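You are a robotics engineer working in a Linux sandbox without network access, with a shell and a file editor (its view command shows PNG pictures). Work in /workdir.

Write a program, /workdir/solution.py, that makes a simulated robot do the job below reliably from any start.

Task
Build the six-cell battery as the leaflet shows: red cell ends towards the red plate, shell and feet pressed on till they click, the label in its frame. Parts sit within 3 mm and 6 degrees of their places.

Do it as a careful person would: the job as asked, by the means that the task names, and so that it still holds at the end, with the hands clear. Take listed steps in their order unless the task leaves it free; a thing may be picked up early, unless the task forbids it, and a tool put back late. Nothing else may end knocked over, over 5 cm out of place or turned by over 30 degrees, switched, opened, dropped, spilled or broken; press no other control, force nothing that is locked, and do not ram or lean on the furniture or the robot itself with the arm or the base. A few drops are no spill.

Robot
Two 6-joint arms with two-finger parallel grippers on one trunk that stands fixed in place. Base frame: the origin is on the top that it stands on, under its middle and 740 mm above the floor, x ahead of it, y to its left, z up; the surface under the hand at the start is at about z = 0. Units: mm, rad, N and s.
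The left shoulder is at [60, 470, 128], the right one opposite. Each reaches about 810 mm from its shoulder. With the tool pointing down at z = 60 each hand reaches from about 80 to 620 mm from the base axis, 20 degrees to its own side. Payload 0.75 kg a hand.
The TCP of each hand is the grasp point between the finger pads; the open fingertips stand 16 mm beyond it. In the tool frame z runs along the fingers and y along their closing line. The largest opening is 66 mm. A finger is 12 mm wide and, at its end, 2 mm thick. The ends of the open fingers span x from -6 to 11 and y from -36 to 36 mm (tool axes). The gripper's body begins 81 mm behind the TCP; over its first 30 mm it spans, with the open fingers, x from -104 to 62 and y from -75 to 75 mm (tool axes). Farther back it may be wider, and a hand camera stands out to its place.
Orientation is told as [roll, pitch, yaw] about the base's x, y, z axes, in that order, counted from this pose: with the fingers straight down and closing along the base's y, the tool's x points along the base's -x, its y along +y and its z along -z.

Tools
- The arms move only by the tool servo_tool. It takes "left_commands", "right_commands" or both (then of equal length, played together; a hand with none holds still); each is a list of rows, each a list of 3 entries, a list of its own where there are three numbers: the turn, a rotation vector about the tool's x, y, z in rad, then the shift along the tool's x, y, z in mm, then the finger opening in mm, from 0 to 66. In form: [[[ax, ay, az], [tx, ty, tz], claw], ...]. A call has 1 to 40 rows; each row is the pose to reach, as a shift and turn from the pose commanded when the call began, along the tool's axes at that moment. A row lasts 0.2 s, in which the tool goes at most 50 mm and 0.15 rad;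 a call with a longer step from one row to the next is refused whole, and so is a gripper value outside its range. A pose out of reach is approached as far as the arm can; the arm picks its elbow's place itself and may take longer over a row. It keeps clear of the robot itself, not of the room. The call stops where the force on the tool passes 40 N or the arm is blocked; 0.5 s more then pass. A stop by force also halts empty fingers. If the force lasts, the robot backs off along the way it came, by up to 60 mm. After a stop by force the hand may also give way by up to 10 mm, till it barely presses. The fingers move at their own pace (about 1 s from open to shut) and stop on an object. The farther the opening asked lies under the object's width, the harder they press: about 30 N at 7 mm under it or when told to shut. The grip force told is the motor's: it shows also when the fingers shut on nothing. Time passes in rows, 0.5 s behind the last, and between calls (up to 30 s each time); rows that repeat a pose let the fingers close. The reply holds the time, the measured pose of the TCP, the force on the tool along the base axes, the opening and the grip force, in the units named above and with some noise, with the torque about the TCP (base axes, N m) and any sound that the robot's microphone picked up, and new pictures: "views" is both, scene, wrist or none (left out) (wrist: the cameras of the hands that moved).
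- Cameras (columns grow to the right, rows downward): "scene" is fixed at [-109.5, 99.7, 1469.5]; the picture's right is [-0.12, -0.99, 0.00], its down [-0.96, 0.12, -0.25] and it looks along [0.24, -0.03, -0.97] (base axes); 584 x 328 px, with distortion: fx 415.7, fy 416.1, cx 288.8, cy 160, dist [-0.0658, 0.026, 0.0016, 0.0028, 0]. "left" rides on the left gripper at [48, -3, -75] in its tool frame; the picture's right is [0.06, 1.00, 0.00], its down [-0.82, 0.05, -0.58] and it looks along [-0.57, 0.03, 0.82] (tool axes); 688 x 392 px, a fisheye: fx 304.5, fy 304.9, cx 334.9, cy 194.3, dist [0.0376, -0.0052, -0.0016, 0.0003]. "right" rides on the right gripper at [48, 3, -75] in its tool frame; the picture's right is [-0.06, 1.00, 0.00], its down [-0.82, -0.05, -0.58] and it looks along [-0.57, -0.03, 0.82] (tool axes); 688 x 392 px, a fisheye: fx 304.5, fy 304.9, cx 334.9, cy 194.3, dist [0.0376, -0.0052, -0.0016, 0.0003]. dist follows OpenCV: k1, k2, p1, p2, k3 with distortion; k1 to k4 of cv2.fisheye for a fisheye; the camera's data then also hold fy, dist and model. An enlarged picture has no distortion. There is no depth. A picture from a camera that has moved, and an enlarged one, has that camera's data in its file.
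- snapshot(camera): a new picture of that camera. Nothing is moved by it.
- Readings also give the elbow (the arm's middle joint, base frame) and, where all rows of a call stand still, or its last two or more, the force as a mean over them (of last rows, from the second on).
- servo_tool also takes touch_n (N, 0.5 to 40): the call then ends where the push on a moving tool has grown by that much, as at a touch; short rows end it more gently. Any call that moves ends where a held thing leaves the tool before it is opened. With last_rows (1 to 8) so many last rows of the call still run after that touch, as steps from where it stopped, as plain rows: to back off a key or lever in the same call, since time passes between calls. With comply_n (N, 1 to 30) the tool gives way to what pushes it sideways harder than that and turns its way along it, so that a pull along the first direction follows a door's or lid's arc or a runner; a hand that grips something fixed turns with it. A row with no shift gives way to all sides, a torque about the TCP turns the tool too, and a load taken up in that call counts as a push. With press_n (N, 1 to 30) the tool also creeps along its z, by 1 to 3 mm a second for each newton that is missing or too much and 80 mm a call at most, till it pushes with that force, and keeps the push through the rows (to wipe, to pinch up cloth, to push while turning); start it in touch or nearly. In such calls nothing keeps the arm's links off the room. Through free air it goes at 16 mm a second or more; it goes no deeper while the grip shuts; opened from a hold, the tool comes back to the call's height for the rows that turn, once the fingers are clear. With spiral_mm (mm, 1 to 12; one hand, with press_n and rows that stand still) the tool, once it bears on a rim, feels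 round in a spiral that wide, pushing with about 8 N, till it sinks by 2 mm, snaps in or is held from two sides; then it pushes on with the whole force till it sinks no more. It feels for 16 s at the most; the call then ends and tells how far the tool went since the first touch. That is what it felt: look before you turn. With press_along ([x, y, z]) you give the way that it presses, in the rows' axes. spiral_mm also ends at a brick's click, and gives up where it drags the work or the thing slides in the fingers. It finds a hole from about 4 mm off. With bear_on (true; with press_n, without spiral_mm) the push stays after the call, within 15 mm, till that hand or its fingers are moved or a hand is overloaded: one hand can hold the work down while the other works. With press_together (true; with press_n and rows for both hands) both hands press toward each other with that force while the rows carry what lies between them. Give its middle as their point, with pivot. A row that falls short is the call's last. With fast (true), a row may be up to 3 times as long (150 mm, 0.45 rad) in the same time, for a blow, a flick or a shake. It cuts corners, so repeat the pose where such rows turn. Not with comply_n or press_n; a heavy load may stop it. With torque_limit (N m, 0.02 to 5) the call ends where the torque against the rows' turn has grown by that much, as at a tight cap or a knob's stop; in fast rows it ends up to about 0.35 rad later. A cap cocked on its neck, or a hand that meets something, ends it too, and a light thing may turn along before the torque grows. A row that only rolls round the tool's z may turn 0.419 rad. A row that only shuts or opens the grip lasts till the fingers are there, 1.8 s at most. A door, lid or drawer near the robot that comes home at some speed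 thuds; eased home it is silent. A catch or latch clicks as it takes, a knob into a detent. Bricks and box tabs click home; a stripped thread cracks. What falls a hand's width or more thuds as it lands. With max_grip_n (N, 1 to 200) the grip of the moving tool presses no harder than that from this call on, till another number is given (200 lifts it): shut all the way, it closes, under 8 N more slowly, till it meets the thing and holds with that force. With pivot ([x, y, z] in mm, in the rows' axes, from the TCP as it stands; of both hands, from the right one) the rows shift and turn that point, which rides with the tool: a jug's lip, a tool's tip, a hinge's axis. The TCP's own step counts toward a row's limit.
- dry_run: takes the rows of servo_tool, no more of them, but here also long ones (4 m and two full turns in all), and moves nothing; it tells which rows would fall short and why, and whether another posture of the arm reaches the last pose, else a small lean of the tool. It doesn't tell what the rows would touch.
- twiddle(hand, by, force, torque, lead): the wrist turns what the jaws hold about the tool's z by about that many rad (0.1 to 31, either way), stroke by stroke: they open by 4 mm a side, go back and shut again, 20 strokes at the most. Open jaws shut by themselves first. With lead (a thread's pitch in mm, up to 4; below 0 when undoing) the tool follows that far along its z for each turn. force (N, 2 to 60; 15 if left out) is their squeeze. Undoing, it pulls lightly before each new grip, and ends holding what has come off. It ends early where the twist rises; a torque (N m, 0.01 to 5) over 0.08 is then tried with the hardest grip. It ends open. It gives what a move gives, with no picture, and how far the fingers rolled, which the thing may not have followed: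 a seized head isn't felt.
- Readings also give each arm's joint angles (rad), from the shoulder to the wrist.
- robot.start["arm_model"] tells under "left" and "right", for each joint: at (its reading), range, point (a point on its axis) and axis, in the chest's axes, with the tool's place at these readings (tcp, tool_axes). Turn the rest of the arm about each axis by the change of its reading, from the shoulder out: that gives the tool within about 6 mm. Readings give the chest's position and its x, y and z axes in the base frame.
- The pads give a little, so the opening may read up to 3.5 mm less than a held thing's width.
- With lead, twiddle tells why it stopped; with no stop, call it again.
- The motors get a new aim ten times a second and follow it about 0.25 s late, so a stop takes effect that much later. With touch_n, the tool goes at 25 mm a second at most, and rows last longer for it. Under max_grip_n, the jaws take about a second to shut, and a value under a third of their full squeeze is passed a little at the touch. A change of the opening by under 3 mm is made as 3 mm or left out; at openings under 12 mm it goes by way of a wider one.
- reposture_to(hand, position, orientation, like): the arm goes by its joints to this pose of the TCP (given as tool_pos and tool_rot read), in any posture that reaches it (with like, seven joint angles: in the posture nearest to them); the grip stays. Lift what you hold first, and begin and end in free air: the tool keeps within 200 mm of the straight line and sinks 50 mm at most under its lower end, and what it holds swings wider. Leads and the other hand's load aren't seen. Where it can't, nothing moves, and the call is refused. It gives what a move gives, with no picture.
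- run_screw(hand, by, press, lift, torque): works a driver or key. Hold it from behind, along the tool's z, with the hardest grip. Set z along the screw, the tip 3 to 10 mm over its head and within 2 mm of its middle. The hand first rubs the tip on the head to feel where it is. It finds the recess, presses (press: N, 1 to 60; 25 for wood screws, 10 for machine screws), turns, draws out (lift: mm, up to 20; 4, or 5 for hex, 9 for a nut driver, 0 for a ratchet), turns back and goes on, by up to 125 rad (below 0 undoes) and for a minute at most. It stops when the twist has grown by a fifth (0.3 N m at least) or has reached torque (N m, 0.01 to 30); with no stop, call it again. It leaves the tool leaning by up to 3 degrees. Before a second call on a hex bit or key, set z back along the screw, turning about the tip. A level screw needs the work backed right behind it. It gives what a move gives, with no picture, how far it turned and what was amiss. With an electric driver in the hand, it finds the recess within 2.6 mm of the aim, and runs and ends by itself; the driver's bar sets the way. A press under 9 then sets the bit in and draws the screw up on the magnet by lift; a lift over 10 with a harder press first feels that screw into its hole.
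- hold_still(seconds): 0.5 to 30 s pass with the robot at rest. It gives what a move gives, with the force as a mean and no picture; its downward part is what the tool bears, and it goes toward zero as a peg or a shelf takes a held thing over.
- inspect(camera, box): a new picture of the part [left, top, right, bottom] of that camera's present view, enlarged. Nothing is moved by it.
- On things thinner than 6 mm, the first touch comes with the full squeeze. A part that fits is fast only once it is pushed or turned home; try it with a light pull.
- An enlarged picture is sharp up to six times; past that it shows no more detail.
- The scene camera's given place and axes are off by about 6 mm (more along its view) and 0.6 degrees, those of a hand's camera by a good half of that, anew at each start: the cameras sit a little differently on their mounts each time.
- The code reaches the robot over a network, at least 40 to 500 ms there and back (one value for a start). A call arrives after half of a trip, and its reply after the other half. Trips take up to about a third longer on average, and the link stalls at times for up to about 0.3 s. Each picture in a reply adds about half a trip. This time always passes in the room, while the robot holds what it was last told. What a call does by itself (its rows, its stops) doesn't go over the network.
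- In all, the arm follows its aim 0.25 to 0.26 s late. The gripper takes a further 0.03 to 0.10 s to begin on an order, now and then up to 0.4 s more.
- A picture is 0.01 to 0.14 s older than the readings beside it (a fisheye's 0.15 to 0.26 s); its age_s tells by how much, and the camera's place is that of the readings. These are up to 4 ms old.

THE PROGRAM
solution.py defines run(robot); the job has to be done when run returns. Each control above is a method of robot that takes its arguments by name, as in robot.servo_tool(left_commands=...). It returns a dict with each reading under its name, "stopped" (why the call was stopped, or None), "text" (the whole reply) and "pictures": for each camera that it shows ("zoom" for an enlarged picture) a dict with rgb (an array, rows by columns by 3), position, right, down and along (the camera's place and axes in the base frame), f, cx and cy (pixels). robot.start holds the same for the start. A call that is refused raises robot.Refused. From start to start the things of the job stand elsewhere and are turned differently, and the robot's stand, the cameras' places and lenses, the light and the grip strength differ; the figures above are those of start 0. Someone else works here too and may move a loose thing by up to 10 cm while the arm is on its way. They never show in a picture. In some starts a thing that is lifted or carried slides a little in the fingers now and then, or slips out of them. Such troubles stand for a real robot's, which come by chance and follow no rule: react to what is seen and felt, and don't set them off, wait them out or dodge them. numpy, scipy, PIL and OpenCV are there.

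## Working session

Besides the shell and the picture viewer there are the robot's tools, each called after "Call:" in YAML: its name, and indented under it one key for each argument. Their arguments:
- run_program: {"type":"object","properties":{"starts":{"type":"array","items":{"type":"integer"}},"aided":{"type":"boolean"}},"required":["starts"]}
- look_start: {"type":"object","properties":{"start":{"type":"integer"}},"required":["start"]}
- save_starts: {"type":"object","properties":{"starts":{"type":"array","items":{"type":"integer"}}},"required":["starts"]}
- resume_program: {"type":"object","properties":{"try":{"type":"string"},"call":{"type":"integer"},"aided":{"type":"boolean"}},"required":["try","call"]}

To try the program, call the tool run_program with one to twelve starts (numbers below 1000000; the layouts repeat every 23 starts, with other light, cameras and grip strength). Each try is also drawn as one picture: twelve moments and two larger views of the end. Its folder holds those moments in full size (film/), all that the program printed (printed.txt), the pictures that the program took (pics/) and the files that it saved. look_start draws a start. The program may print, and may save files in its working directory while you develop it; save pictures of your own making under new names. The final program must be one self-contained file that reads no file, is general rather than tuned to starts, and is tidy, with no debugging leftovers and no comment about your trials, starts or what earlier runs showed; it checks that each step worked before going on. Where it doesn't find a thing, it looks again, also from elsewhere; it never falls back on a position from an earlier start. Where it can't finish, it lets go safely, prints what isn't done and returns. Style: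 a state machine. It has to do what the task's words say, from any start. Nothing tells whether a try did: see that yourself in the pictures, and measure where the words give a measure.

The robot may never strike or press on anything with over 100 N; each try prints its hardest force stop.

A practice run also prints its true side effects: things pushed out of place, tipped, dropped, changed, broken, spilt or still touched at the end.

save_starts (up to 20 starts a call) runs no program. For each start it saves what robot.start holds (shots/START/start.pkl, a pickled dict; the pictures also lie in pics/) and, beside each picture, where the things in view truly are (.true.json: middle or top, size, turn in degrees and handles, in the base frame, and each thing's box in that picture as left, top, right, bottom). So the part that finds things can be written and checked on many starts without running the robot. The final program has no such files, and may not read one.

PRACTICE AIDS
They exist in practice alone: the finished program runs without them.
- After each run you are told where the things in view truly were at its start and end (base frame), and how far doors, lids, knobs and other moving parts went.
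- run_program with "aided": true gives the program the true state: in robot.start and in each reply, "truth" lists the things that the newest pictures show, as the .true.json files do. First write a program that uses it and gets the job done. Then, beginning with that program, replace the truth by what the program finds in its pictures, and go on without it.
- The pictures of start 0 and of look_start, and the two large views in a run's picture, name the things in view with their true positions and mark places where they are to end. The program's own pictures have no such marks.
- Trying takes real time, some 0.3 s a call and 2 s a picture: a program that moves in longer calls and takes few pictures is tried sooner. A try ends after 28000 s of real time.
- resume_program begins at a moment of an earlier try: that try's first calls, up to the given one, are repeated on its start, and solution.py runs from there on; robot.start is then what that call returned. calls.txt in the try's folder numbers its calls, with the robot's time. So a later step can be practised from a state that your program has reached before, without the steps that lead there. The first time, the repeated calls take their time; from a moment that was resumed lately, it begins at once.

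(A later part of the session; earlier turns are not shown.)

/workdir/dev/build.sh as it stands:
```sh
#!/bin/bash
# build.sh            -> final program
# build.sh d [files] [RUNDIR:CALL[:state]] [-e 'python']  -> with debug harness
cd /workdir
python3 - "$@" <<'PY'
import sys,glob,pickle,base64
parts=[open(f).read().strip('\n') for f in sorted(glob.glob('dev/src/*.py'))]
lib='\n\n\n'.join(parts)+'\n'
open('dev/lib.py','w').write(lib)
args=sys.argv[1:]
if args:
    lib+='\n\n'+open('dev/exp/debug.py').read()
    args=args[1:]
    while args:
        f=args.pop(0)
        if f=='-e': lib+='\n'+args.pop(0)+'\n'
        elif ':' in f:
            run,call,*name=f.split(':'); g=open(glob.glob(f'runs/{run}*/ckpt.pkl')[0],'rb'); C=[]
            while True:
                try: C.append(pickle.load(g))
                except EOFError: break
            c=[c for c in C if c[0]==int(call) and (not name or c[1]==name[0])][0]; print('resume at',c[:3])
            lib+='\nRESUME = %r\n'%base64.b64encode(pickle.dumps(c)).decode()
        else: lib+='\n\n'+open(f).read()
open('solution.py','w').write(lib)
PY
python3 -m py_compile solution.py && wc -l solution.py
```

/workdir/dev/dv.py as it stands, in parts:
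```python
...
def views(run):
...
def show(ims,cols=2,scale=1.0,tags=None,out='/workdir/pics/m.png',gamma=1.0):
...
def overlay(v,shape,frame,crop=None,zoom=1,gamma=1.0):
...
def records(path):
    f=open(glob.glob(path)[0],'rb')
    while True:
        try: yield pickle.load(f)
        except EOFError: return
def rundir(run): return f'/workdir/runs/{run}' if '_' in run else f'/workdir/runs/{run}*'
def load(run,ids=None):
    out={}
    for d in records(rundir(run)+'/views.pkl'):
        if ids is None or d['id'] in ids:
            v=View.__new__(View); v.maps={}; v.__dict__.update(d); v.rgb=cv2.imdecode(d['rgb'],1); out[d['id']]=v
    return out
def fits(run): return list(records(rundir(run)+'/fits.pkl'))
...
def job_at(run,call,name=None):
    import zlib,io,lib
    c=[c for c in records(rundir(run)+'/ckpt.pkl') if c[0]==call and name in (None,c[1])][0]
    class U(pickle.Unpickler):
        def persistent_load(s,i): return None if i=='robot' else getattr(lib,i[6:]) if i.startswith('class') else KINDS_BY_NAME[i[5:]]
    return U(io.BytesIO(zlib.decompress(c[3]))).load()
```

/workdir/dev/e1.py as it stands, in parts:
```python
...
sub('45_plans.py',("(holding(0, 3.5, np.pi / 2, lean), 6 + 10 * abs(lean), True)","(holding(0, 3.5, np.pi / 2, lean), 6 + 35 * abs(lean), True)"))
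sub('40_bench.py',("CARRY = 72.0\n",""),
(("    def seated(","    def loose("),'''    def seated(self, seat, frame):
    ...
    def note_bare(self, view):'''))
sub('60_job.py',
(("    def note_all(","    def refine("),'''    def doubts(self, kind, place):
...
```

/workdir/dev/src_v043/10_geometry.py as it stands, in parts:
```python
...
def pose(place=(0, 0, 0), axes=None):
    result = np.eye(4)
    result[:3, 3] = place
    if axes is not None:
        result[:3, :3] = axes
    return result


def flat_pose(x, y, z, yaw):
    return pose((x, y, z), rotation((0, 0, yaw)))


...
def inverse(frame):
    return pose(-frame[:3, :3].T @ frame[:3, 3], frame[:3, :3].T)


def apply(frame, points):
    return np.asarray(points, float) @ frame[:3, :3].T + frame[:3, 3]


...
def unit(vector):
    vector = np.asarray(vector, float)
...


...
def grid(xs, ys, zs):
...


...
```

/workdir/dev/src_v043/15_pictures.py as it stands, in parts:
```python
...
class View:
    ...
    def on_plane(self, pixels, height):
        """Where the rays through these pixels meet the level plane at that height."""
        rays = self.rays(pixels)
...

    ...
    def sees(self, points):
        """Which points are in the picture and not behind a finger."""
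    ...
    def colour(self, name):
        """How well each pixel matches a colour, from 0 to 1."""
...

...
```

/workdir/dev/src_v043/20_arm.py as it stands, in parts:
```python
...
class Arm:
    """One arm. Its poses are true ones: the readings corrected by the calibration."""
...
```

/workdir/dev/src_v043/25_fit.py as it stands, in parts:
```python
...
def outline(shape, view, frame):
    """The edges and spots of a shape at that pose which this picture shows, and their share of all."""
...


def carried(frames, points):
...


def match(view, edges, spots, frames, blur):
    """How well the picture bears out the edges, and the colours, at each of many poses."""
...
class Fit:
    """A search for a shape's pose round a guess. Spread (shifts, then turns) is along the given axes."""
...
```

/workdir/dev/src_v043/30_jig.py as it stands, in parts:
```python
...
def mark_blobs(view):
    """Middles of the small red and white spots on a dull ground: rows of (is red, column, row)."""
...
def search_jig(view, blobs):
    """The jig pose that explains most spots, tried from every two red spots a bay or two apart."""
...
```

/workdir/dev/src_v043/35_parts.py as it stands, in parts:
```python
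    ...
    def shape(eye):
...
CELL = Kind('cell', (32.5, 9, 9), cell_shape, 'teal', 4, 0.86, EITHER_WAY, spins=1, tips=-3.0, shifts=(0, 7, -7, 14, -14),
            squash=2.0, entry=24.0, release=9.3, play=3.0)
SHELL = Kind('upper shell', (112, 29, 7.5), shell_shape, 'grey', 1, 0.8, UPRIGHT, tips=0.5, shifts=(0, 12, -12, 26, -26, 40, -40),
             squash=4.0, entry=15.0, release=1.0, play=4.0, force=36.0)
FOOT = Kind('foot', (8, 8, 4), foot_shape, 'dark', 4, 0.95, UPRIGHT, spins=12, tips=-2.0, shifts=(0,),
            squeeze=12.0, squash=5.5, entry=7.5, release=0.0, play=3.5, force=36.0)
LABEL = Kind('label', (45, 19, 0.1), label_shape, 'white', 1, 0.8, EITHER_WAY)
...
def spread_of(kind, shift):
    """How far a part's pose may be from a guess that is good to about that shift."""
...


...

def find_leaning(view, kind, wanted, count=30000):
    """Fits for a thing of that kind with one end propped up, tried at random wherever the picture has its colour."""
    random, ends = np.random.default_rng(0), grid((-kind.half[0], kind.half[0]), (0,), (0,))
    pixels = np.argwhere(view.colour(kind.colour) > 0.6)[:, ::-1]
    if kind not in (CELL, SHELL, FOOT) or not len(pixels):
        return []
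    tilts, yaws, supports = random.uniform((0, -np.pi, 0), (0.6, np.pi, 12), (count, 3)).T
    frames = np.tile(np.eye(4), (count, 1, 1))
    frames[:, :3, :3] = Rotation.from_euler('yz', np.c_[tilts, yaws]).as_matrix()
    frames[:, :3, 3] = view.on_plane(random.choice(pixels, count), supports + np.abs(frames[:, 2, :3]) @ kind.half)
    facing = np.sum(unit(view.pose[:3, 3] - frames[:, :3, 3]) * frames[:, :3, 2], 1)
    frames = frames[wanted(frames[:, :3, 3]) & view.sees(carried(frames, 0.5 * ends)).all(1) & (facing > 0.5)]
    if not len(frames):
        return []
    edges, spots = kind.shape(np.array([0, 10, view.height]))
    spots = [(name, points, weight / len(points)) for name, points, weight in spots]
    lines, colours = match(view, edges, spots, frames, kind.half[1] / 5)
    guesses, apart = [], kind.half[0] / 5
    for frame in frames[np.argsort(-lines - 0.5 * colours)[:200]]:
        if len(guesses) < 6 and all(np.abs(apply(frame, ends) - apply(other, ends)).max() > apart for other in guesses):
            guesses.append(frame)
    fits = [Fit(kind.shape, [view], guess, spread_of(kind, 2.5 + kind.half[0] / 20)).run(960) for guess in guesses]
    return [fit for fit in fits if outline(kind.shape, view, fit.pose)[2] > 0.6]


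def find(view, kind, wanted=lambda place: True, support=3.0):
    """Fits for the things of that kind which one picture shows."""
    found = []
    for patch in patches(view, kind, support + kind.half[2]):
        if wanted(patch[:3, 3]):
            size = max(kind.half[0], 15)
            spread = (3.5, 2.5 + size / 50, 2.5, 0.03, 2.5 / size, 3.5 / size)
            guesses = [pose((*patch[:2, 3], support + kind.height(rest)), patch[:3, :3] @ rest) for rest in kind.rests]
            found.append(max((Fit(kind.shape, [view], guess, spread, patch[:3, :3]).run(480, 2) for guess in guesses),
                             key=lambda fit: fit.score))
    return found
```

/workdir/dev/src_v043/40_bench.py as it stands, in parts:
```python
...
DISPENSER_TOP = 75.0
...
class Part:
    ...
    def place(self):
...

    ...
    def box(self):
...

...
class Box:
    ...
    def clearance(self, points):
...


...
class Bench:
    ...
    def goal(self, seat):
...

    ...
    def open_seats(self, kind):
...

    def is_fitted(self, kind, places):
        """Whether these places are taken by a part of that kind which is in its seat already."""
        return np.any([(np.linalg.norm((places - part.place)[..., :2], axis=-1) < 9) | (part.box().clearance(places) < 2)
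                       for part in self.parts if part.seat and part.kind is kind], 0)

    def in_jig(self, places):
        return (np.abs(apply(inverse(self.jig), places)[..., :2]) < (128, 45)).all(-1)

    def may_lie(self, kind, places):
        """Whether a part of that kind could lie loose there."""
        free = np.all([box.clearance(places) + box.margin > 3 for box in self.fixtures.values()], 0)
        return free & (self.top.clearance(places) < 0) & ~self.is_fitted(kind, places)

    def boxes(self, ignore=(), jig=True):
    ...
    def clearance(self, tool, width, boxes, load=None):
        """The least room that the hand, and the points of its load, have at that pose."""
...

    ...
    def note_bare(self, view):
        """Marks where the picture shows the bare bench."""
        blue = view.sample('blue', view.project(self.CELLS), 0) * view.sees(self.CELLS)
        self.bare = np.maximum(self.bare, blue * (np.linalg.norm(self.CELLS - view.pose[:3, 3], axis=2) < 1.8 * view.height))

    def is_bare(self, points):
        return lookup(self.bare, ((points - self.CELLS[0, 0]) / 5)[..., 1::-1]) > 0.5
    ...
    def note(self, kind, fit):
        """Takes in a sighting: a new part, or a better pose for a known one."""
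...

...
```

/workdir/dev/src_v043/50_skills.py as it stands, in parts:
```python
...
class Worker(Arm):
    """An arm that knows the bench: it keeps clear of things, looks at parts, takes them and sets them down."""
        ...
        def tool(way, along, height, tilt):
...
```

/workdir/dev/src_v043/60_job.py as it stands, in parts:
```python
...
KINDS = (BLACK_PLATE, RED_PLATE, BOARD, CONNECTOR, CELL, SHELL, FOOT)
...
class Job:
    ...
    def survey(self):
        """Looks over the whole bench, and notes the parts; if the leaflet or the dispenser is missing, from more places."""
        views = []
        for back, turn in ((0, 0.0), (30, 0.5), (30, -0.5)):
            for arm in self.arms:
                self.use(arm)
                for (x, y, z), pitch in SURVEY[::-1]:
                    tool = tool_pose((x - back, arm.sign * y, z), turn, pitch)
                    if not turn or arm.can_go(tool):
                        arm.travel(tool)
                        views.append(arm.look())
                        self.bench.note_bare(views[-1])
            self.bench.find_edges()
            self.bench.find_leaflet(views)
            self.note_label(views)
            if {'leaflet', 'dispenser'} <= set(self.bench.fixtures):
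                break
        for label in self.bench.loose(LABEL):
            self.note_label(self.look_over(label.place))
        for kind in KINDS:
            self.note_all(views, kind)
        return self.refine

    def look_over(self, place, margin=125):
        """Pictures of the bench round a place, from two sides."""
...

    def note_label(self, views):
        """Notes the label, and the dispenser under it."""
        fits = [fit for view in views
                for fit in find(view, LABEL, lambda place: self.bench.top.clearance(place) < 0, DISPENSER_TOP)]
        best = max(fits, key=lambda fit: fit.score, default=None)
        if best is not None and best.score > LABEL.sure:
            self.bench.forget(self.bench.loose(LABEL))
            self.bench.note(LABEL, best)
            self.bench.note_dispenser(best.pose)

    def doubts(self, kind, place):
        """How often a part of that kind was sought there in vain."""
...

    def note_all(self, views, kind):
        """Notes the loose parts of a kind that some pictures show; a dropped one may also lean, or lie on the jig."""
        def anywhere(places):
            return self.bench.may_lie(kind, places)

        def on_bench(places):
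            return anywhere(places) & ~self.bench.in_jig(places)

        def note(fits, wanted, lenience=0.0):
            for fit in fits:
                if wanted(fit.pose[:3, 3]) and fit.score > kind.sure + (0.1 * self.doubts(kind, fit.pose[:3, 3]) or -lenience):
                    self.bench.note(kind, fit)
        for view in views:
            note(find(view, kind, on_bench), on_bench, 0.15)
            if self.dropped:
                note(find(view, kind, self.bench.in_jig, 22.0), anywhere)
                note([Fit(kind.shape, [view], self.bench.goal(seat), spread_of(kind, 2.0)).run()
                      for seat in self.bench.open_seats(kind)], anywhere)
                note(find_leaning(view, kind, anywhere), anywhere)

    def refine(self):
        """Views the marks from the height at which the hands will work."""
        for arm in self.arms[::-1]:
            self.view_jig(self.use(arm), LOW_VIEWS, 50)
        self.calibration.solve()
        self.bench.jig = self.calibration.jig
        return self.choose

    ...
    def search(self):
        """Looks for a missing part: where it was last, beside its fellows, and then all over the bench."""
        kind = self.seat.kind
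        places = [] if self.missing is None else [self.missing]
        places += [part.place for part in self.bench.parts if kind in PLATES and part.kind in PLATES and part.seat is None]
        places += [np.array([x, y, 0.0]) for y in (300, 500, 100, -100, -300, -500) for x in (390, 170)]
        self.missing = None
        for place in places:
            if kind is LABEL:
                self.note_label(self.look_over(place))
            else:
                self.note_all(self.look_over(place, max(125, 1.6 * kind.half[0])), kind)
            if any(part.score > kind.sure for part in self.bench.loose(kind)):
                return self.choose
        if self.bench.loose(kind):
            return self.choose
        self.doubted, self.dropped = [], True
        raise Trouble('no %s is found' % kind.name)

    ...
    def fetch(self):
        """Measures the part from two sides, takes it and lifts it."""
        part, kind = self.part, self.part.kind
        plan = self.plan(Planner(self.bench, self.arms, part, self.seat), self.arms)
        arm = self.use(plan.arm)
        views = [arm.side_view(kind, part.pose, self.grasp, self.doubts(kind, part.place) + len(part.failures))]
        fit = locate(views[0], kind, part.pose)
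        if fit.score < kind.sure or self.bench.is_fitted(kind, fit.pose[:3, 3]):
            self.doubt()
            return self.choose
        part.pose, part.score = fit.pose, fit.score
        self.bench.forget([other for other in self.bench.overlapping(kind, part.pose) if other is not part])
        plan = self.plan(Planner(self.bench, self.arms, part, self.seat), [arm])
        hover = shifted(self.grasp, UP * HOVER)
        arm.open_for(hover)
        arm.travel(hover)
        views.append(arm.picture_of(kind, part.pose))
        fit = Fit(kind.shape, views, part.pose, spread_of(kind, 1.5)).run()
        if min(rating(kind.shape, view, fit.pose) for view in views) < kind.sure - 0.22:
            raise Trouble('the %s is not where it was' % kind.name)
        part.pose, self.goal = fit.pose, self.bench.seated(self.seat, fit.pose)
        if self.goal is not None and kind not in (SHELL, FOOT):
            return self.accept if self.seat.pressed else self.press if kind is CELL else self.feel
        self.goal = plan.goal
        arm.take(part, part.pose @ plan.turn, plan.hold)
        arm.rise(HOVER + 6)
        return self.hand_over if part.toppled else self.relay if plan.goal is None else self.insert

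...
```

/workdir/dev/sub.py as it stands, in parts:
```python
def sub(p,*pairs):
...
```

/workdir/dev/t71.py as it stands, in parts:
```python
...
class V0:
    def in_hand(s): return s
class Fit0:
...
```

```bash
cd /workdir; dev/build.sh; cp solution.py dev/solution_v043.py; dev/build.sh d
```

```text
2319 solution.py
2434 solution.py
```

Call:
run_program:
  starts: [102,125,127,116,129,132,133,112,113,114,115,117]
  aided: true

```text
start 102: the simulator could not run this start; take another

start 125: the program ran to its end; ended at 3140 s after 1207 calls; force stops 0; side effects: none; picture: runs/044_start125/film.png
truly, at the start (base frame, mm): round cell middle [101.0, 325.0, 9.0], turned -30.0 degrees; round cell middle [234.0, 300.0, 15.0], turned 22.0 degrees; round cell middle [65.0, 77.0, 9.0], turned 26.0 degrees; round cell middle [383.0, 483.0, 9.0], turned 107.0 degrees; round cell middle [368.0, 403.0, 15.0], turned -13.0 degrees; round cell middle [404.0, 113.0, 9.0], turned -85.0 degrees; black contact plate middle [377.0, 265.0, 15.0], turned -90.0 degrees; white contact plate middle [377.0, 365.0, 15.0], turned -90.0 degrees; white contact plate middle [377.0, 215.0, 15.0], turned -90.0 degrees; red contact plate middle [377.0, 315.0, 15.0], turned -90.0 degrees; green protection board middle [452.0, -127.0, 9.0], turned 43.0 degrees; yellow connector middle [415.0, -455.0, 15.0], turned 106.0 degrees; rating label middle [363.0, 0.0, 75.0], turned -88.0 degrees; upper shell middle [479.0, -316.0, 16.0], turned -38.0 degrees; rubber foot middle [191.0, -133.0, 4.0], turned -73.0 degrees; rubber foot middle [350.0, -391.0, 14.0], turned -107.0 degrees
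truly, at the end (base frame, mm): round cell middle [281.0, 0.0, 19.0], turned -89.0 degrees; round cell middle [282.0, -71.0, 19.0], turned -90.0 degrees; rating label middle [275.0, 1.0, 32.0], turned -180.0 degrees; upper shell middle [274.0, 0.0, 26.0], turned -90.0 degrees; rubber foot middle [274.0, 90.0, 36.0], turned -100.0 degrees; rubber foot middle [275.0, -90.0, 36.0], turned -137.0 degrees; parts board middle [305.0, 290.0, 7.0], turned -90.0 degrees; parts board middle [361.0, -333.0, 6.0], turned -90.0 degrees; leaflet middle [584.0, 300.0, 133.0], turned -90.0 degrees
Trouble: no foot is found
The battery is built
calls 1207 t 3139.8 cpu 276

start 127: the simulator could not run this start; take another

start 116: the program ran to its end; ended at 2304 s after 1048 calls; force stops 0; side effects: none; picture: runs/044_start116/film.png
truly, at the start (base frame, mm): round cell middle [172.0, 233.0, 13.0], turned -17.0 degrees; round cell middle [332.0, 72.0, 15.0], turned -22.0 degrees; round cell middle [374.0, 398.0, 9.0], turned 14.0 degrees; round cell middle [114.0, -134.0, 9.0], turned 109.0 degrees; round cell middle [240.0, 370.0, 9.0], turned -80.0 degrees; round cell middle [13.0, 117.0, 9.0], turned 143.0 degrees; black contact plate middle [377.0, 165.0, 15.0], turned -90.0 degrees; white contact plate middle [377.0, 265.0, 15.0], turned -90.0 degrees; white contact plate middle [377.0, 115.0, 15.0], turned -90.0 degrees; red contact plate middle [377.0, 215.0, 15.0], turned -90.0 degrees; green protection board middle [285.0, -573.0, 15.0], turned -88.0 degrees; yellow connector middle [235.0, -453.0, 12.0], turned -29.0 degrees; rating label middle [357.0, -39.0, 75.0], turned -90.0 degrees; upper shell middle [550.0, -291.0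, 10.0], turned -56.0 degrees; rubber foot middle [206.0, -103.0, 4.0], turned -110.0 degrees; rubber foot middle [449.0, -148.0, 4.0], turned -127.0 degrees
truly, at the end (base frame, mm): round cell middle [259.0, -100.0, 19.0], turned -90.0 degrees; round cell middle [259.0, -171.0, 19.0], turned -90.0 degrees; round cell middle [281.0, -171.0, 19.0], turned -90.0 degrees; yellow connector middle [297.0, -170.0, 19.0], turned 90.0 degrees; rating label middle [275.0, -100.0, 32.0], turned 180.0 degrees; upper shell middle [275.0, -100.0, 26.0], turned 90.0 degrees; rubber foot middle [275.0, -10.0, 36.0], turned -70.0 degrees; rubber foot middle [274.0, -190.0, 36.0], turned -143.0 degrees; parts board middle [363.0, -444.0, 6.0], turned -88.0 degrees; parts board middle [305.0, 191.0, 7.0], turned -90.0 degrees; lower shell middle [275.0, -100.0, 15.0], turned -90.0 degrees; leaflet middle [583.0, 181.0, 133.0], turned -89.0 degrees; label feeder middle [395.0, -39.0, 38.0], turned -90.0 degrees
Trouble: stopped in row 8 (left hand): the held thing left the tool; the commanded pose is now the measured one
The battery is built
calls 1048 t 2303.7 cpu 182

start 129: the simulator could not run this start; take another

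start 132: the simulator could not run this start; take another

start 133: the simulator could not run this start; take another

start 112: the simulator could not run this start; take another

start 113: the program did not end by itself; ended at 137 s after 77 calls; force stops 0; side effects: none; picture: runs/044_start113/film.png
truly, at the start (base frame, mm): round cell middle [106.0, 154.0, 9.0], turned -6.0 degrees; round cell middle [402.0, 369.0, 9.0], turned 145.0 degrees; round cell middle [87.0, -59.0, 9.0], turned 21.0 degrees; round cell middle [474.0, 199.0, 9.0], turned 81.0 degrees; round cell middle [284.0, 221.0, 15.0], turned 24.0 degrees; round cell middle [151.0, 257.0, 9.0], turned 119.0 degrees; black contact plate middle [390.0, 137.0, 15.0], turned -91.0 degrees; white contact plate middle [391.0, 237.0, 15.0], turned -91.0 degrees; white contact plate middle [389.0, 87.0, 15.0], turned -91.0 degrees; red contact plate middle [391.0, 187.0, 15.0], turned -91.0 degrees; green protection board middle [575.0, -209.0, 9.0], turned -167.0 degrees; yellow connector middle [50.0, -271.0, 9.0], turned -94.0 degrees; rating label middle [391.0, -90.0, 75.0], turned -96.0 degrees; upper shell middle [393.0, -308.0, 16.0], turned 78.0 degrees; rubber foot middle [125.0, -278.0, 4.0], turned 25.0 degrees; rubber foot middle [267.0, -449.0, 10.0], turned 20.0 degrees
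truly, at the end (base frame, mm): round cell middle [106.0, 154.0, 9.0], turned -6.0 degrees; round cell middle [402.0, 369.0, 9.0], turned 145.0 degrees; round cell middle [87.0, -59.0, 9.0], turned 21.0 degrees; round cell middle [474.0, 199.0, 9.0], turned 81.0 degrees; round cell middle [284.0, 221.0, 15.0], turned 24.0 degrees; round cell middle [151.0, 257.0, 9.0], turned 119.0 degrees; black contact plate middle [390.0, 137.0, 15.0], turned -91.0 degrees; white contact plate middle [391.0, 237.0, 15.0], turned -91.0 degrees; white contact plate middle [389.0, 87.0, 15.0], turned -91.0 degrees; red contact plate middle [391.0, 187.0, 15.0], turned -91.0 degrees; green protection board middle [575.0, -209.0, 9.0], turned -167.0 degrees; yellow connector middle [50.0, -271.0, 9.0], turned -94.0 degrees; rating label middle [391.0, -90.0, 75.0], turned -96.0 degrees; upper shell middle [393.0, -308.0, 16.0], turned 78.0 degrees; rubber foot middle [125.0, -278.0, 4.0], turned 25.0 degrees; label feeder middle [429.0, -95.0, 38.0], turned -96.0 degrees

start 114: the simulator could not run this start; take another

start 115: the simulator could not run this start; take another

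start 117: the simulator could not run this start; take another
```

```bash
cd /workdir; free -m; nproc; for d in runs/044_*; do echo "$d: $(ls $d | tr '\n' ' ') calls=$(wc -l < $d/calls.txt 2>/dev/null)"; done; tail -5 runs/044_start113/log.txt; cat runs/044_start113/printed.txt | tail; tail -3 runs/044_start113/calls.txt; for d in runs/041_start10[3479] runs/041_start110; do echo "$d: $(ls $d | tr '\n' ' ')"; done; cat /sys/fs/cgroup/memory.max /sys/fs/cgroup/memory.peak /sys/fs/cgroup/memory.events 2>/dev/null
```

```text
               total        used        free      shared  buff/cache   available
Mem:            3984         257        3818          13          65        3727
Swap:              0           0           0
2
runs/044_start102: ckpt.pkl log.txt pics printed.txt solution.py views.pkl  calls=
runs/044_start112: ckpt.pkl log.txt pics printed.txt solution.py views.pkl  calls=
runs/044_start113: calls.txt ckpt.pkl film film.png log.txt pics printed.txt solution.py views.pkl  calls=77
runs/044_start114: ckpt.pkl log.txt pics printed.txt solution.py views.pkl  calls=
runs/044_start115: ckpt.pkl log.txt pics printed.txt solution.py views.pkl  calls=
runs/044_start116: calls.txt ckpt.pkl film film.png fits.pkl log.txt pics printed.txt solution.py views.pkl  calls=1048
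runs/044_start117: ckpt.pkl log.txt pics printed.txt solution.py views.pkl  calls=
runs/044_start125: calls.txt ckpt.pkl film film.png fits.pkl log.txt pics printed.txt solution.py views.pkl  calls=1207
runs/044_start127: ckpt.pkl log.txt pics printed.txt solution.py views.pkl  calls=
runs/044_start129: ckpt.pkl log.txt pics printed.txt solution.py views.pkl  calls=
runs/044_start132: ckpt.pkl log.txt pics printed.txt solution.py views.pkl  calls=
runs/044_start133: ckpt.pkl log.txt pics printed.txt solution.py views.pkl  calls=
#0 t0 cpu1 find_jig 
    grip r 22 -> 22.1
    grip l 22 -> 22.1
    jig [272.4 -103.4 0. ] -90.12 views [7, 9] fingers [2, 2] med 0.13 rms 0.21
#50 t87 cpu5 survey 
75 136.0 s servo_tool
76 137.1 s servo_tool
77 137.3 s inspect
runs/041_start103: printed.txt solution.py 
runs/041_start104: printed.txt solution.py 
runs/041_start107: printed.txt solution.py 
runs/041_start109: printed.txt solution.py 
runs/041_start110: printed.txt solution.py bash: runs/044_start102/calls.txt: No such file or directory
bash: runs/044_start112/calls.txt: No such file or directory
bash: runs/044_start114/calls.txt: No such file or directory
bash: runs/044_start115/calls.txt: No such file or directory
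bash: runs/044_start117/calls.txt: No such file or directory
bash: runs/044_start127/calls.txt: No such file or directory
bash: runs/044_start129/calls.txt: No such file or directory
bash: runs/044_start132/calls.txt: No such file or directory
bash: runs/044_start133/calls.txt: No such file or directory
```

```bash
cd /workdir; grep -v "^    settle\|^    grip\|^    descend\|^    push" runs/044_start125/log.txt | awk '/fetch foot/{f=1} f' | grep -v "find_leaning\|note_all" | cut -c1-250 | head -50; grep "parts" runs/044_start125/log.txt | head -1
```

```text
#687 t1682 cpu146 fetch foot [-90. 0.5]
    plan right 3.5 at [190.6 -132. 7.4] hold [0. 0. -0.8] lean 0.30 roll 0.00 
    fit locate v[118] 1.23 (0.74 1.00) moved [0.8 0.1 -3.3 -0.1 2. 0. ] vs truth [-0.4 1.8 0.1] tilt 0
    plan right 3.5 at [190.6 -131.2 4.1] hold [0. 0. -0.8] lean 0.30 roll 0.00 
    fit fetch v[118, 119] 1.22 (0.72 1.00) moved [-0.2 -0.2 0.7 0.2 0.2 0. ] each ['1.22', '1.22'] vs truth [-0.2 1.6 0.8] tilt 0
#700 t1719 cpu148 insert foot [-90. 0.5]
    fit measure_load v[120] 1.17 (0.67 1.00) moved [-0.2 0.2 -0.1 -0. -0.2 0. ]
    fit measure_load v[120] 1.17 (0.67 1.00) moved [-0.2 0.2 -0.1 -0. -0.2 0. ]
#715 t1751 cpu149 check foot [-90. 0.5]
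    fit check v[121, 122] 1.17 (0.69 0.98) moved [0.5 0. 2.7 -0.1 0.9 0. ] each ['1.19', '1.17'] vs truth [-2.7 2.9 0.7] tilt 0
#720 t1759 cpu150 click foot [-90. 0.5]
      #732 servo_tool: heard: snap
#736 t1806 cpu151 fetch foot [90. 0.5]
    plan right 0.2 at [353.3 -387.3 8.1] hold [0. 0. -2.] lean 0.00 roll 0.00 
    fit locate v[123] 0.70 (0.28 0.90) moved [-0.1 -0.4 5.7 0.9 3.5 -0. ] vs truth [3. 2.7 -0.2] tilt 34
#741 t1828 cpu153 search foot [90. 0.5]
  !! Trouble('no foot is found') <- search
#821 t2045 cpu165 recover foot [90. 0.5]
#821 t2045 cpu166 search foot [90. 0.5]
    parts label 1.23 (361 3), foot 1.08 (280 94) | leaflet True
#858 t2155 cpu182 fetch foot [90. 0.5]
    plan right 34.4 at [280.8 95. 18.6] hold [0. 0. -1.4] lean 0.15 roll 0.00 
    fit locate v[162] 0.98 (0.50 1.00) moved [0.6 -0.5 5. -1.5 -5.4 -0. ] vs truth [-6.9 -0.3 -16.5] tilt 0
#863 t2184 cpu186 search foot [90. 0.5]
    parts label 1.23 (361 3), foot 1.07 (281 96) | leaflet True
#907 t2320 cpu205 fetch foot [90. 0.5]
    plan left 32.3 at [281.4 96.1 15.9] hold [0. 0. -0.4] lean 0.42 roll 0.00 
    fit locate v[177] 0.84 (0.59 1.00) moved [4.3 0.4 17.5 0.4 -17.8 -0.1] vs truth [-4.1 1.6 -2.7] tilt 0
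#911 t2343 cpu208 search foot [90. 0.5]
    parts label 1.23 (361 3), foot 0.99 (283 115) | leaflet True
#967 t2512 cpu232 fetch foot [90. 0.5]
    plan left 28.8 at [283.2 115.3 11.6] hold [0. 0. -0.8] lean 0.30 roll 0.00 
    fit locate v[196] 0.75 (0.27 1.00) moved [0.3 -0.2 1.8 4. 18.7 -0.1] vs truth [-8.2 3. -17.8] tilt 0
#972 t2536 cpu235 search foot [90. 0.5]
    parts label 1.23 (361 3), foot 1.16 (353 -387) | leaflet True
#1034 t2726 cpu261 fetch foot [90. 0.5]
    plan right 2.4 at [353.9 -387.4 13.3] hold [0. 0. -2.] lean 0.00 roll 0.00 
    fit locate v[217] 1.11 (0.66 0.90) moved [-0.1 1.3 0.7 0.6 0.3 0. ] vs truth [2.8 3.4 0.2] tilt 34
    plan right 2.3 at [352.8 -387.6 14.2] hold [0. 0. -2.] lean 0.00 roll 0.00 
    fit fetch v[217, 218] 0.97 (0.49 0.95) moved [0.9 -0.3 -0.4 -1. -1.4 -0. ] each ['0.99', '0.95'] vs truth [2.6 3.9 -0.7] tilt 34
#1046 t2758 cpu263 insert foot [90. 0.5]
    fit measure_load v[219] 1.15 (0.65 1.00) moved [0.2 0.1 0.3 -0. 0.8 0. ]
    fit measure_load v[219] 1.14 (0.64 1.00) moved [0.2 0.1 0.4 -0. 0.9 0. ]
#1060 t2787 cpu264 check foot [90. 0.5]
    fit check v[220, 221] 1.17 (0.68 1.00) moved [0.7 -0.3 2.3 -0.1 1.1 0. ] each ['1.18', '1.18'] vs truth [-1.1 2.9 0.3] tilt 0
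#1065 t2796 cpu265 click foot [90. 0.5]
      #1074 servo_tool: heard: snap
#1079 t2827 cpu265 take_label label [0. 0.5]
    fit locate v[222] 1.16 (0.74 0.83) moved [0. -0. -0.3 0.1 -0.3 -0. ] vs truth [-1.4 3.7 0.4] tilt 0
    fit take_label v[223] 1.25 (0.75 1.00) moved [-1. 0.3 -0.9 -0.1 0.1 0. ] vs truth [-2.4 3.9 -0.6] tilt 0
    parts label 1.23 (361 3), black plate 0.92 (372 269), red plate 0.84 (371 320), board 0.72 (450 -122), connector 0.97 (419 -452), cell 1.04 (61 75), cell 0.95 (95 325), cell 1.15 (228 302), cell 1.11 (400 119), cell 1.07 (360 405), cell 1.12 (375 485), upper shell 1.21 (480 -310), foot 0.85 (360 265), foot 1.21 (190 -132), foot 1.15 (353 -387) | leaflet True
```

```bash
cd /workdir; dev/build.sh >/dev/null; cd dev; cat > t96.py <<'E'
# peak memory of the survey's evaluation, replayed
from dv import *
import resource,time
run=sys.argv[1]
call=[c[0] for c in records(rundir(run)+'/ckpt.pkl') if c[1]=='survey'][0]
J=job_at(run,call,'survey')
ids=[d['id'] for d in records(rundir(run)+'/views.pkl') if d['tag']=='survey']
V=list(load(run,ids).values()); print(len(V),'base MB',resource.getrusage(0).ru_maxrss//1024)
Q=iter(V)
Worker.travel=Worker.park=lambda *a:None; Worker.face=lambda *a,**k:True
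Arm.look=Arm.zoom_on=lambda *a:next(Q)
t=time.time(); J.survey()
print('peak MB',resource.getrusage(0).ru_maxrss//1024,'%.0fs'%(time.time()-t))
print(', '.join('%s %.2f (%d %d)'%(p.kind.name,p.score,*p.place[:2]) for p in J.bench.parts))
find_leaning(V[-1],SHELL,lambda p:p[...,0]>0); find_leaning(V[3],SHELL,lambda p:p[...,0]>0)
print('peak MB',resource.getrusage(0).ru_maxrss//1024)
E
OMP_NUM_THREADS=1 python3 t96.py 044_start125
cat > t97.py <<'E'
from dv import *
V=load('044_start125',[123,217,218])
v=V[123]; g=flat_pose(353.3,-387.3,8.1,0)
near=lambda p:np.linalg.norm((p-g[:3,3])[...,:2],axis=-1)<29
F=find_leaning(v,FOOT,near)
for r in F: print(round(r.score,2),round(r.lines,2),round(r.colours,2),r.pose[:3,3],np.degrees(np.arccos(r.pose[2,2])).round(1),r.pose[:3,2])
T=[f for f in fits('044_start125') if f['ids']==[217,218]][0]['pose']
print(T[:3,3],T[:3,2],'facing',unit(v.pose[:3,3]-T[:3,3])@T[:3,2],Fit(FOOT.shape,[v],T,spread_of(FOOT,2)).run().score)
show([overlay(v,FOOT.shape,F[0].pose),overlay(v,FOOT.shape,T),overlay(V[217],FOOT.shape,T)],3,0.6)
E
OMP_NUM_THREADS=1 python3 t97.py; grep -v "^    grip" ../runs/044_start127/log.txt | head
```

```text
12 base MB 115
peak MB 511 15s
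label 1.24 (361 3), black plate 0.92 (372 268), red plate 0.84 (371 320), board 0.71 (450 -122), connector 0.97 (419 -451), cell 1.03 (61 75), cell 0.96 (94 325), cell 1.14 (228 302), cell 1.11 (400 119), cell 1.08 (360 405), cell 1.13 (375 485), upper shell 1.21 (480 -310), foot 0.83 (360 265), foot 1.20 (190 -132), foot 1.15 (353 -387)
peak MB 710
0.75 0.31 0.9 [ 353.05 -388.47   15.1 ] 8.4 [-0.03 -0.14  0.99]
1.04 0.61 0.9 [ 352.96 -387.56   15.03] 35.1 [-0.09  0.57  0.82]
1.07 0.62 0.9 [ 352.96 -387.26   14.32] 34.8 [-0.09  0.56  0.82]
0.78 0.31 0.95 [ 353.32 -389.05   16.22] 4.3 [ 0.02 -0.07  1.  ]
0.71 0.25 0.93 [ 353.25 -389.03   15.37] 4.1 [-0.01 -0.07  1.  ]
0.78 0.34 0.9 [ 352.91 -389.04   16.07] 7.0 [-0.06 -0.11  0.99]
[ 352.62 -387.11   13.26] [-0.1   0.54  0.84] facing 0.5742106584303178 1.041140405609091
#0 t0 cpu1 find_jig 
  !! Trouble('the jig is not found') <- find_jig
#13 t21 cpu1 recover 
#13 t21 cpu1 find_jig 
    jig [264.6 0.5 0. ] -89.68 views [9, 7] fingers [2, 2] med 0.14 rms 0.26
#68 t129 cpu6 survey 
```

View /workdir/pics/m.png

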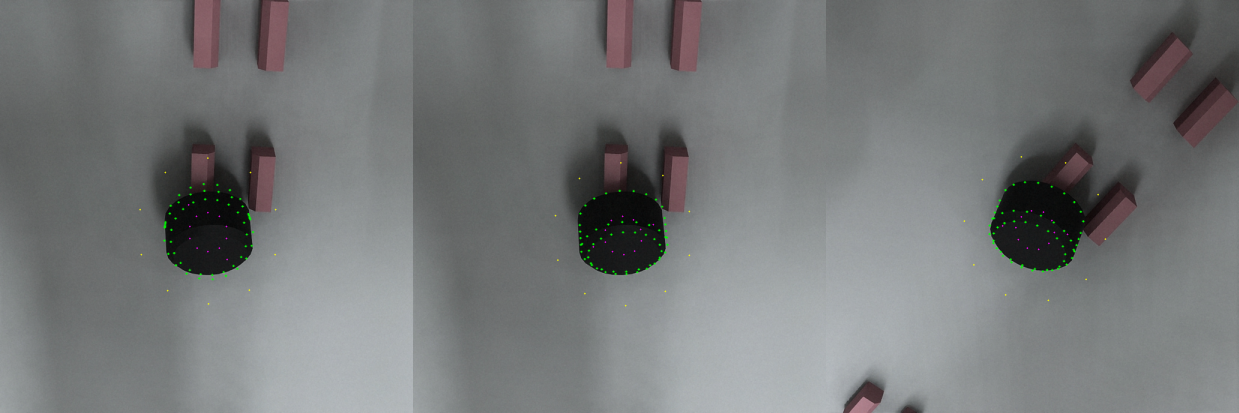

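```bash
cd /workdir/dev; python3 - <<'E'
from sub import sub
sub('35_parts.py',(("def find_leaning(","def find(view"),'''def find_leaning(view, kind, wanted, count=400):
    """Fits for a thing of that kind with one end propped up, tried at random wherever the picture has its colour."""
    random, eye, guesses = np.random.default_rng(0), view.pose[:3, 3], []
    pixels = np.argwhere(view.colour(kind.colour)[::3, ::3] > 0.6)[:, ::-1] * 3
    places = view.on_plane(pixels, 10 + kind.half[0] / 4)
    pixels = pixels[view.sees(places) & wanted(places)]
    if kind not in (CELL, SHELL, FOOT) or not len(pixels):
        return []
    for tilt, yaw in product(range(-4, 4), range(12)):
        frames, angles = np.tile(np.eye(4), (count, 1, 1)), (random.random((count, 2)) + (tilt, yaw)) * (0.16, np.pi / 6)
        frames[:, :3, :3] = Rotation.from_euler('yz', angles).as_matrix()
        heights = random.uniform(0, 12, count) + np.abs(frames[:, 2, :3]) @ kind.half
        frames[:, :3, 3] = view.on_plane(random.choice(pixels, count), heights)
        facing = np.sum(unit(eye - frames[:, :3, 3]) * frames[:, :3, 2], 1)
        frames = frames[view.sees(carried(frames, grid((-0.5, 0.5), (0,), (0,)) * kind.half)).all(1) & (facing > 0.4)]
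        if len(frames):
            edges, spots = kind.shape(apply(inverse(frames[0]), eye))
            spots = [(name, points, weight / len(points)) for name, points, weight in spots]
            marks = np.array([1, 0.5]) @ match(view, edges, spots, frames, kind.half[1] / 5)
            guesses.append((marks.max(), frames[marks.argmax()]))
    fits = [Fit(kind.shape, [view], guess, spread_of(kind, 2.5 + kind.half[0] / 20)).run(960)
            for _, guess in sorted(guesses, key=lambda guess: -guess[0])[:10]]
    return [fit for fit in fits if outline(kind.shape, view, fit.pose)[2] > 0.6]


'''))
sub('40_bench.py',(("    def is_fitted(","    def in_jig("),'''    def is_fitted(self, kind, places, eye):
        """Whether a part of that kind that the eye sees at these places is one that is in its seat already."""
        sights = unit(places - eye)
        return np.any([(np.linalg.norm(np.cross(sights, part.place - eye), axis=-1) < 8) | (part.box().clearance(places) < 2)
                       for part in self.parts if part.seat and part.kind is kind], 0)

'''),
("def may_lie(self, kind, places):\n        \"\"\"Whether a part of that kind could lie loose there.","def may_lie(self, places):\n        \"\"\"Whether a part could lie loose there."),
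(" & ~self.is_fitted(kind, places)\n","\n"),
("""        self.bare = np.maximum(self.bare, blue * (np.linalg.norm(self.CELLS - view.pose[:3, 3], axis=2) < 1.8 * view.height))
""","""        self.bare = np.maximum(self.bare, blue * (np.linalg.norm(self.CELLS - view.pose[:3, 3], axis=2) < 1.8 * view.height))
        view.maps.clear()
"""))
sub('60_job.py',(("    def note_all(","    def refine("),'''    def note_all(self, view, kind, leaning=False):
        """Notes the loose parts of a kind that a picture shows on the bench; after a drop, also those on the jig."""
        def wanted(places):
            loose = self.bench.may_lie(places) & ~self.bench.is_fitted(kind, places, view.pose[:3, 3])
            return loose & (self.dropped | ~self.bench.in_jig(places))
        level = find(view, kind, lambda place: wanted(place) and not self.bench.in_jig(place))
        others = find_leaning(view, kind, wanted) if leaning else []
        if self.dropped:
            others += find(view, kind, self.bench.in_jig, 22.0)
            others += [Fit(kind.shape, [view], self.bench.goal(seat), spread_of(kind, 2.0)).run()
                       for seat in self.bench.open_seats(kind)]
        view.maps.clear()
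        for fit in level + others:
            place = fit.pose[:3, 3]
            lenience = 0.15 if fit in level and not self.bench.in_jig(place) else 0.0
            if wanted(place) and fit.score > kind.sure + (0.1 * self.doubts(kind, place) or -lenience):
                self.bench.note(kind, fit)

'''),
("""        for kind in KINDS:
            self.note_all(views, kind)
""","""        for kind, view in product(KINDS, views):
            self.note_all(view, kind)
"""),
("""        fits = [fit for view in views
                for fit in find(view, LABEL, lambda place: self.bench.top.clearance(place) < 0, DISPENSER_TOP)]
""","""        fits = []
        for view in views:
            fits += find(view, LABEL, lambda place: self.bench.top.clearance(place) < 0, DISPENSER_TOP)
            view.maps.clear()
"""),
("""                self.note_all(self.look_over(place, max(125, 1.6 * kind.half[0])), kind)
""","""                for view in self.look_over(place, max(125, 1.6 * kind.half[0])):
                    self.note_all(view, kind, leaning=True)
"""),
("self.bench.is_fitted(kind, fit.pose[:3, 3]):","self.bench.is_fitted(kind, fit.pose[:3, 3], views[0].pose[:3, 3]):"))
E
cd ..; dev/build.sh; cd dev; OMP_NUM_THREADS=1 python3 t96.py 044_start125;  OMP_NUM_THREADS=1 python3 t97.py; OMP_NUM_THREADS=1 python3 t92.py | head -3; cat > t98.py <<'E'
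from dv import *
import time
V=load('043_start106',[114,115,116]); B=job_at('043_start106',702,'search').bench
for v in V.values():
    t=time.time(); F=sorted(find_leaning(v,SHELL,B.may_lie),key=lambda f:-f.score)
    print(v.id,[(round(float(f.score),2),f.pose[:3,3].round().tolist()) for f in F[:3]],round(time.time()-t,1))
E
OMP_NUM_THREADS=1 python3 t98.py; grep -n "is_fitted" t71.py t82.py
```

```text
2322 solution.py
12 base MB 115
peak MB 176 19s
label 1.24 (361 3), black plate 0.92 (372 268), red plate 0.84 (371 320), board 0.71 (450 -122), connector 0.97 (419 -451), cell 1.03 (61 75), cell 0.96 (94 325), cell 1.14 (228 302), cell 1.11 (400 119), cell 1.08 (360 405), cell 1.13 (375 485), upper shell 1.21 (480 -310), foot 0.83 (360 265), foot 1.20 (190 -132), foot 1.15 (353 -387)
peak MB 195
0.71 0.3 0.81 [ 353.06 -389.12   16.2 ] 25.0 [-0.1  -0.41  0.91]
0.76 0.35 0.83 [ 352.95 -389.13   16.03] 23.5 [ 0.12 -0.38  0.92]
1.03 0.62 0.84 [ 352.95 -387.24   14.25] 34.6 [-0.1   0.56  0.82]
0.81 0.44 0.81 [ 352.98 -387.6    14.  ] 24.0 [-0.09  0.4   0.91]
0.73 0.31 0.86 [ 352.93 -388.87   15.59] 6.4 [-0.05 -0.1   0.99]
1.05 0.62 0.9 [ 352.96 -387.48   14.81] 35.1 [-0.1   0.57  0.82]
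0.72 0.28 0.9 [ 352.95 -389.62   17.29] 15.8 [-0.14  0.23  0.96]
1.03 0.61 0.87 [ 352.96 -386.97   13.65] 34.5 [-0.09  0.56  0.82]
0.75 0.3 0.9 [ 353.26 -389.19   16.14] 3.0 [ 0.03 -0.04  1.  ]
0.77 0.29 0.96 [ 353.12 -389.91   17.62] 5.8 [0.1  0.02 0.99]
[ 352.62 -387.11   13.26] [-0.1   0.54  0.84] facing 0.5742106584303178 1.041140405609091
[120] 0.69 -> 1.15 0.68 0.94 [ 354.79 -388.13   14.6 ] 34.6 [-0.09  0.56  0.82] 1.5
[165] 0.91 -> 1.06 0.69 0.96 [ 354.97 -388.03   14.36] 34.3 [-0.09  0.56  0.83] 0.2
[210] 0.75 -> 1.11 0.65 0.93 [ 354.48 -388.28   14.87] 34.7 [-0.1   0.56  0.82] 1.5
114 [(1.11, [404.0, -248.0, 47.0]), (1.1, [404.0, -248.0, 47.0]), (0.94, [406.0, -249.0, 43.0])] 4.5
115 [(0.77, [412.0, -247.0, 29.0]), (0.76, [410.0, -247.0, 43.0]), (0.72, [413.0, -246.0, 32.0])] 3.7
116 [(1.17, [403.0, -248.0, 47.0]), (1.14, [403.0, -248.0, 47.0]), (1.11, [403.0, -248.0, 47.0])] 3.8
```

```bash
cd /workdir/dev; sed -i 's/^    def in_hand(s): return s/    pose=np.array([[1,0,0,300],[0,1,0,0],[0,0,1,900],[0,0,0,1.]])\n    def in_hand(s): return s/' t71.py; cat > t99.py <<'E'
from dv import *
V=load('044_start127',range(0,12)); ims=[];tags=[]
for v in V.values():
    if v.tag!='find_jig': continue
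    b=mark_blobs(v); f=search_jig(v,b) if len(b) else None
    print(v.id,v.side,v.tool[:3,3].round(),len(b),int(b[:,0].sum()),None if f is None else (f[0][:2,3].round(),len(f[1])))
    im=v.rgb.copy()
    for r,x,y in b: cv2.circle(im,(int(x),int(y)),7,(0,255,0) if r else (255,255,0),1)
    ims.append(im); tags.append(v.id)
show(ims[:9],3,0.8,tags)
E
python3 t99.py
```

```text
2 right [ 282. -120.  187.] 12 9 None
3 right [281. -22. 198.] 16 12 None
4 right [ 283. -219.  188.] 14 13 None
5 right [ 361. -101.  199.] 4 4 None
6 right [223. -99. 186.] 12 7 None
7 right [ 280. -121.  192.] 13 10 None
8 right [279. -22. 198.] 17 13 None
9 right [ 281. -219.  188.] 18 15 (array([275.,  10.]), 7)
10 right [ 269. -100.  187.] 13 10 None
11 right [241. -11. 122.] 23 12 (array([266.,   3.]), 11)
```

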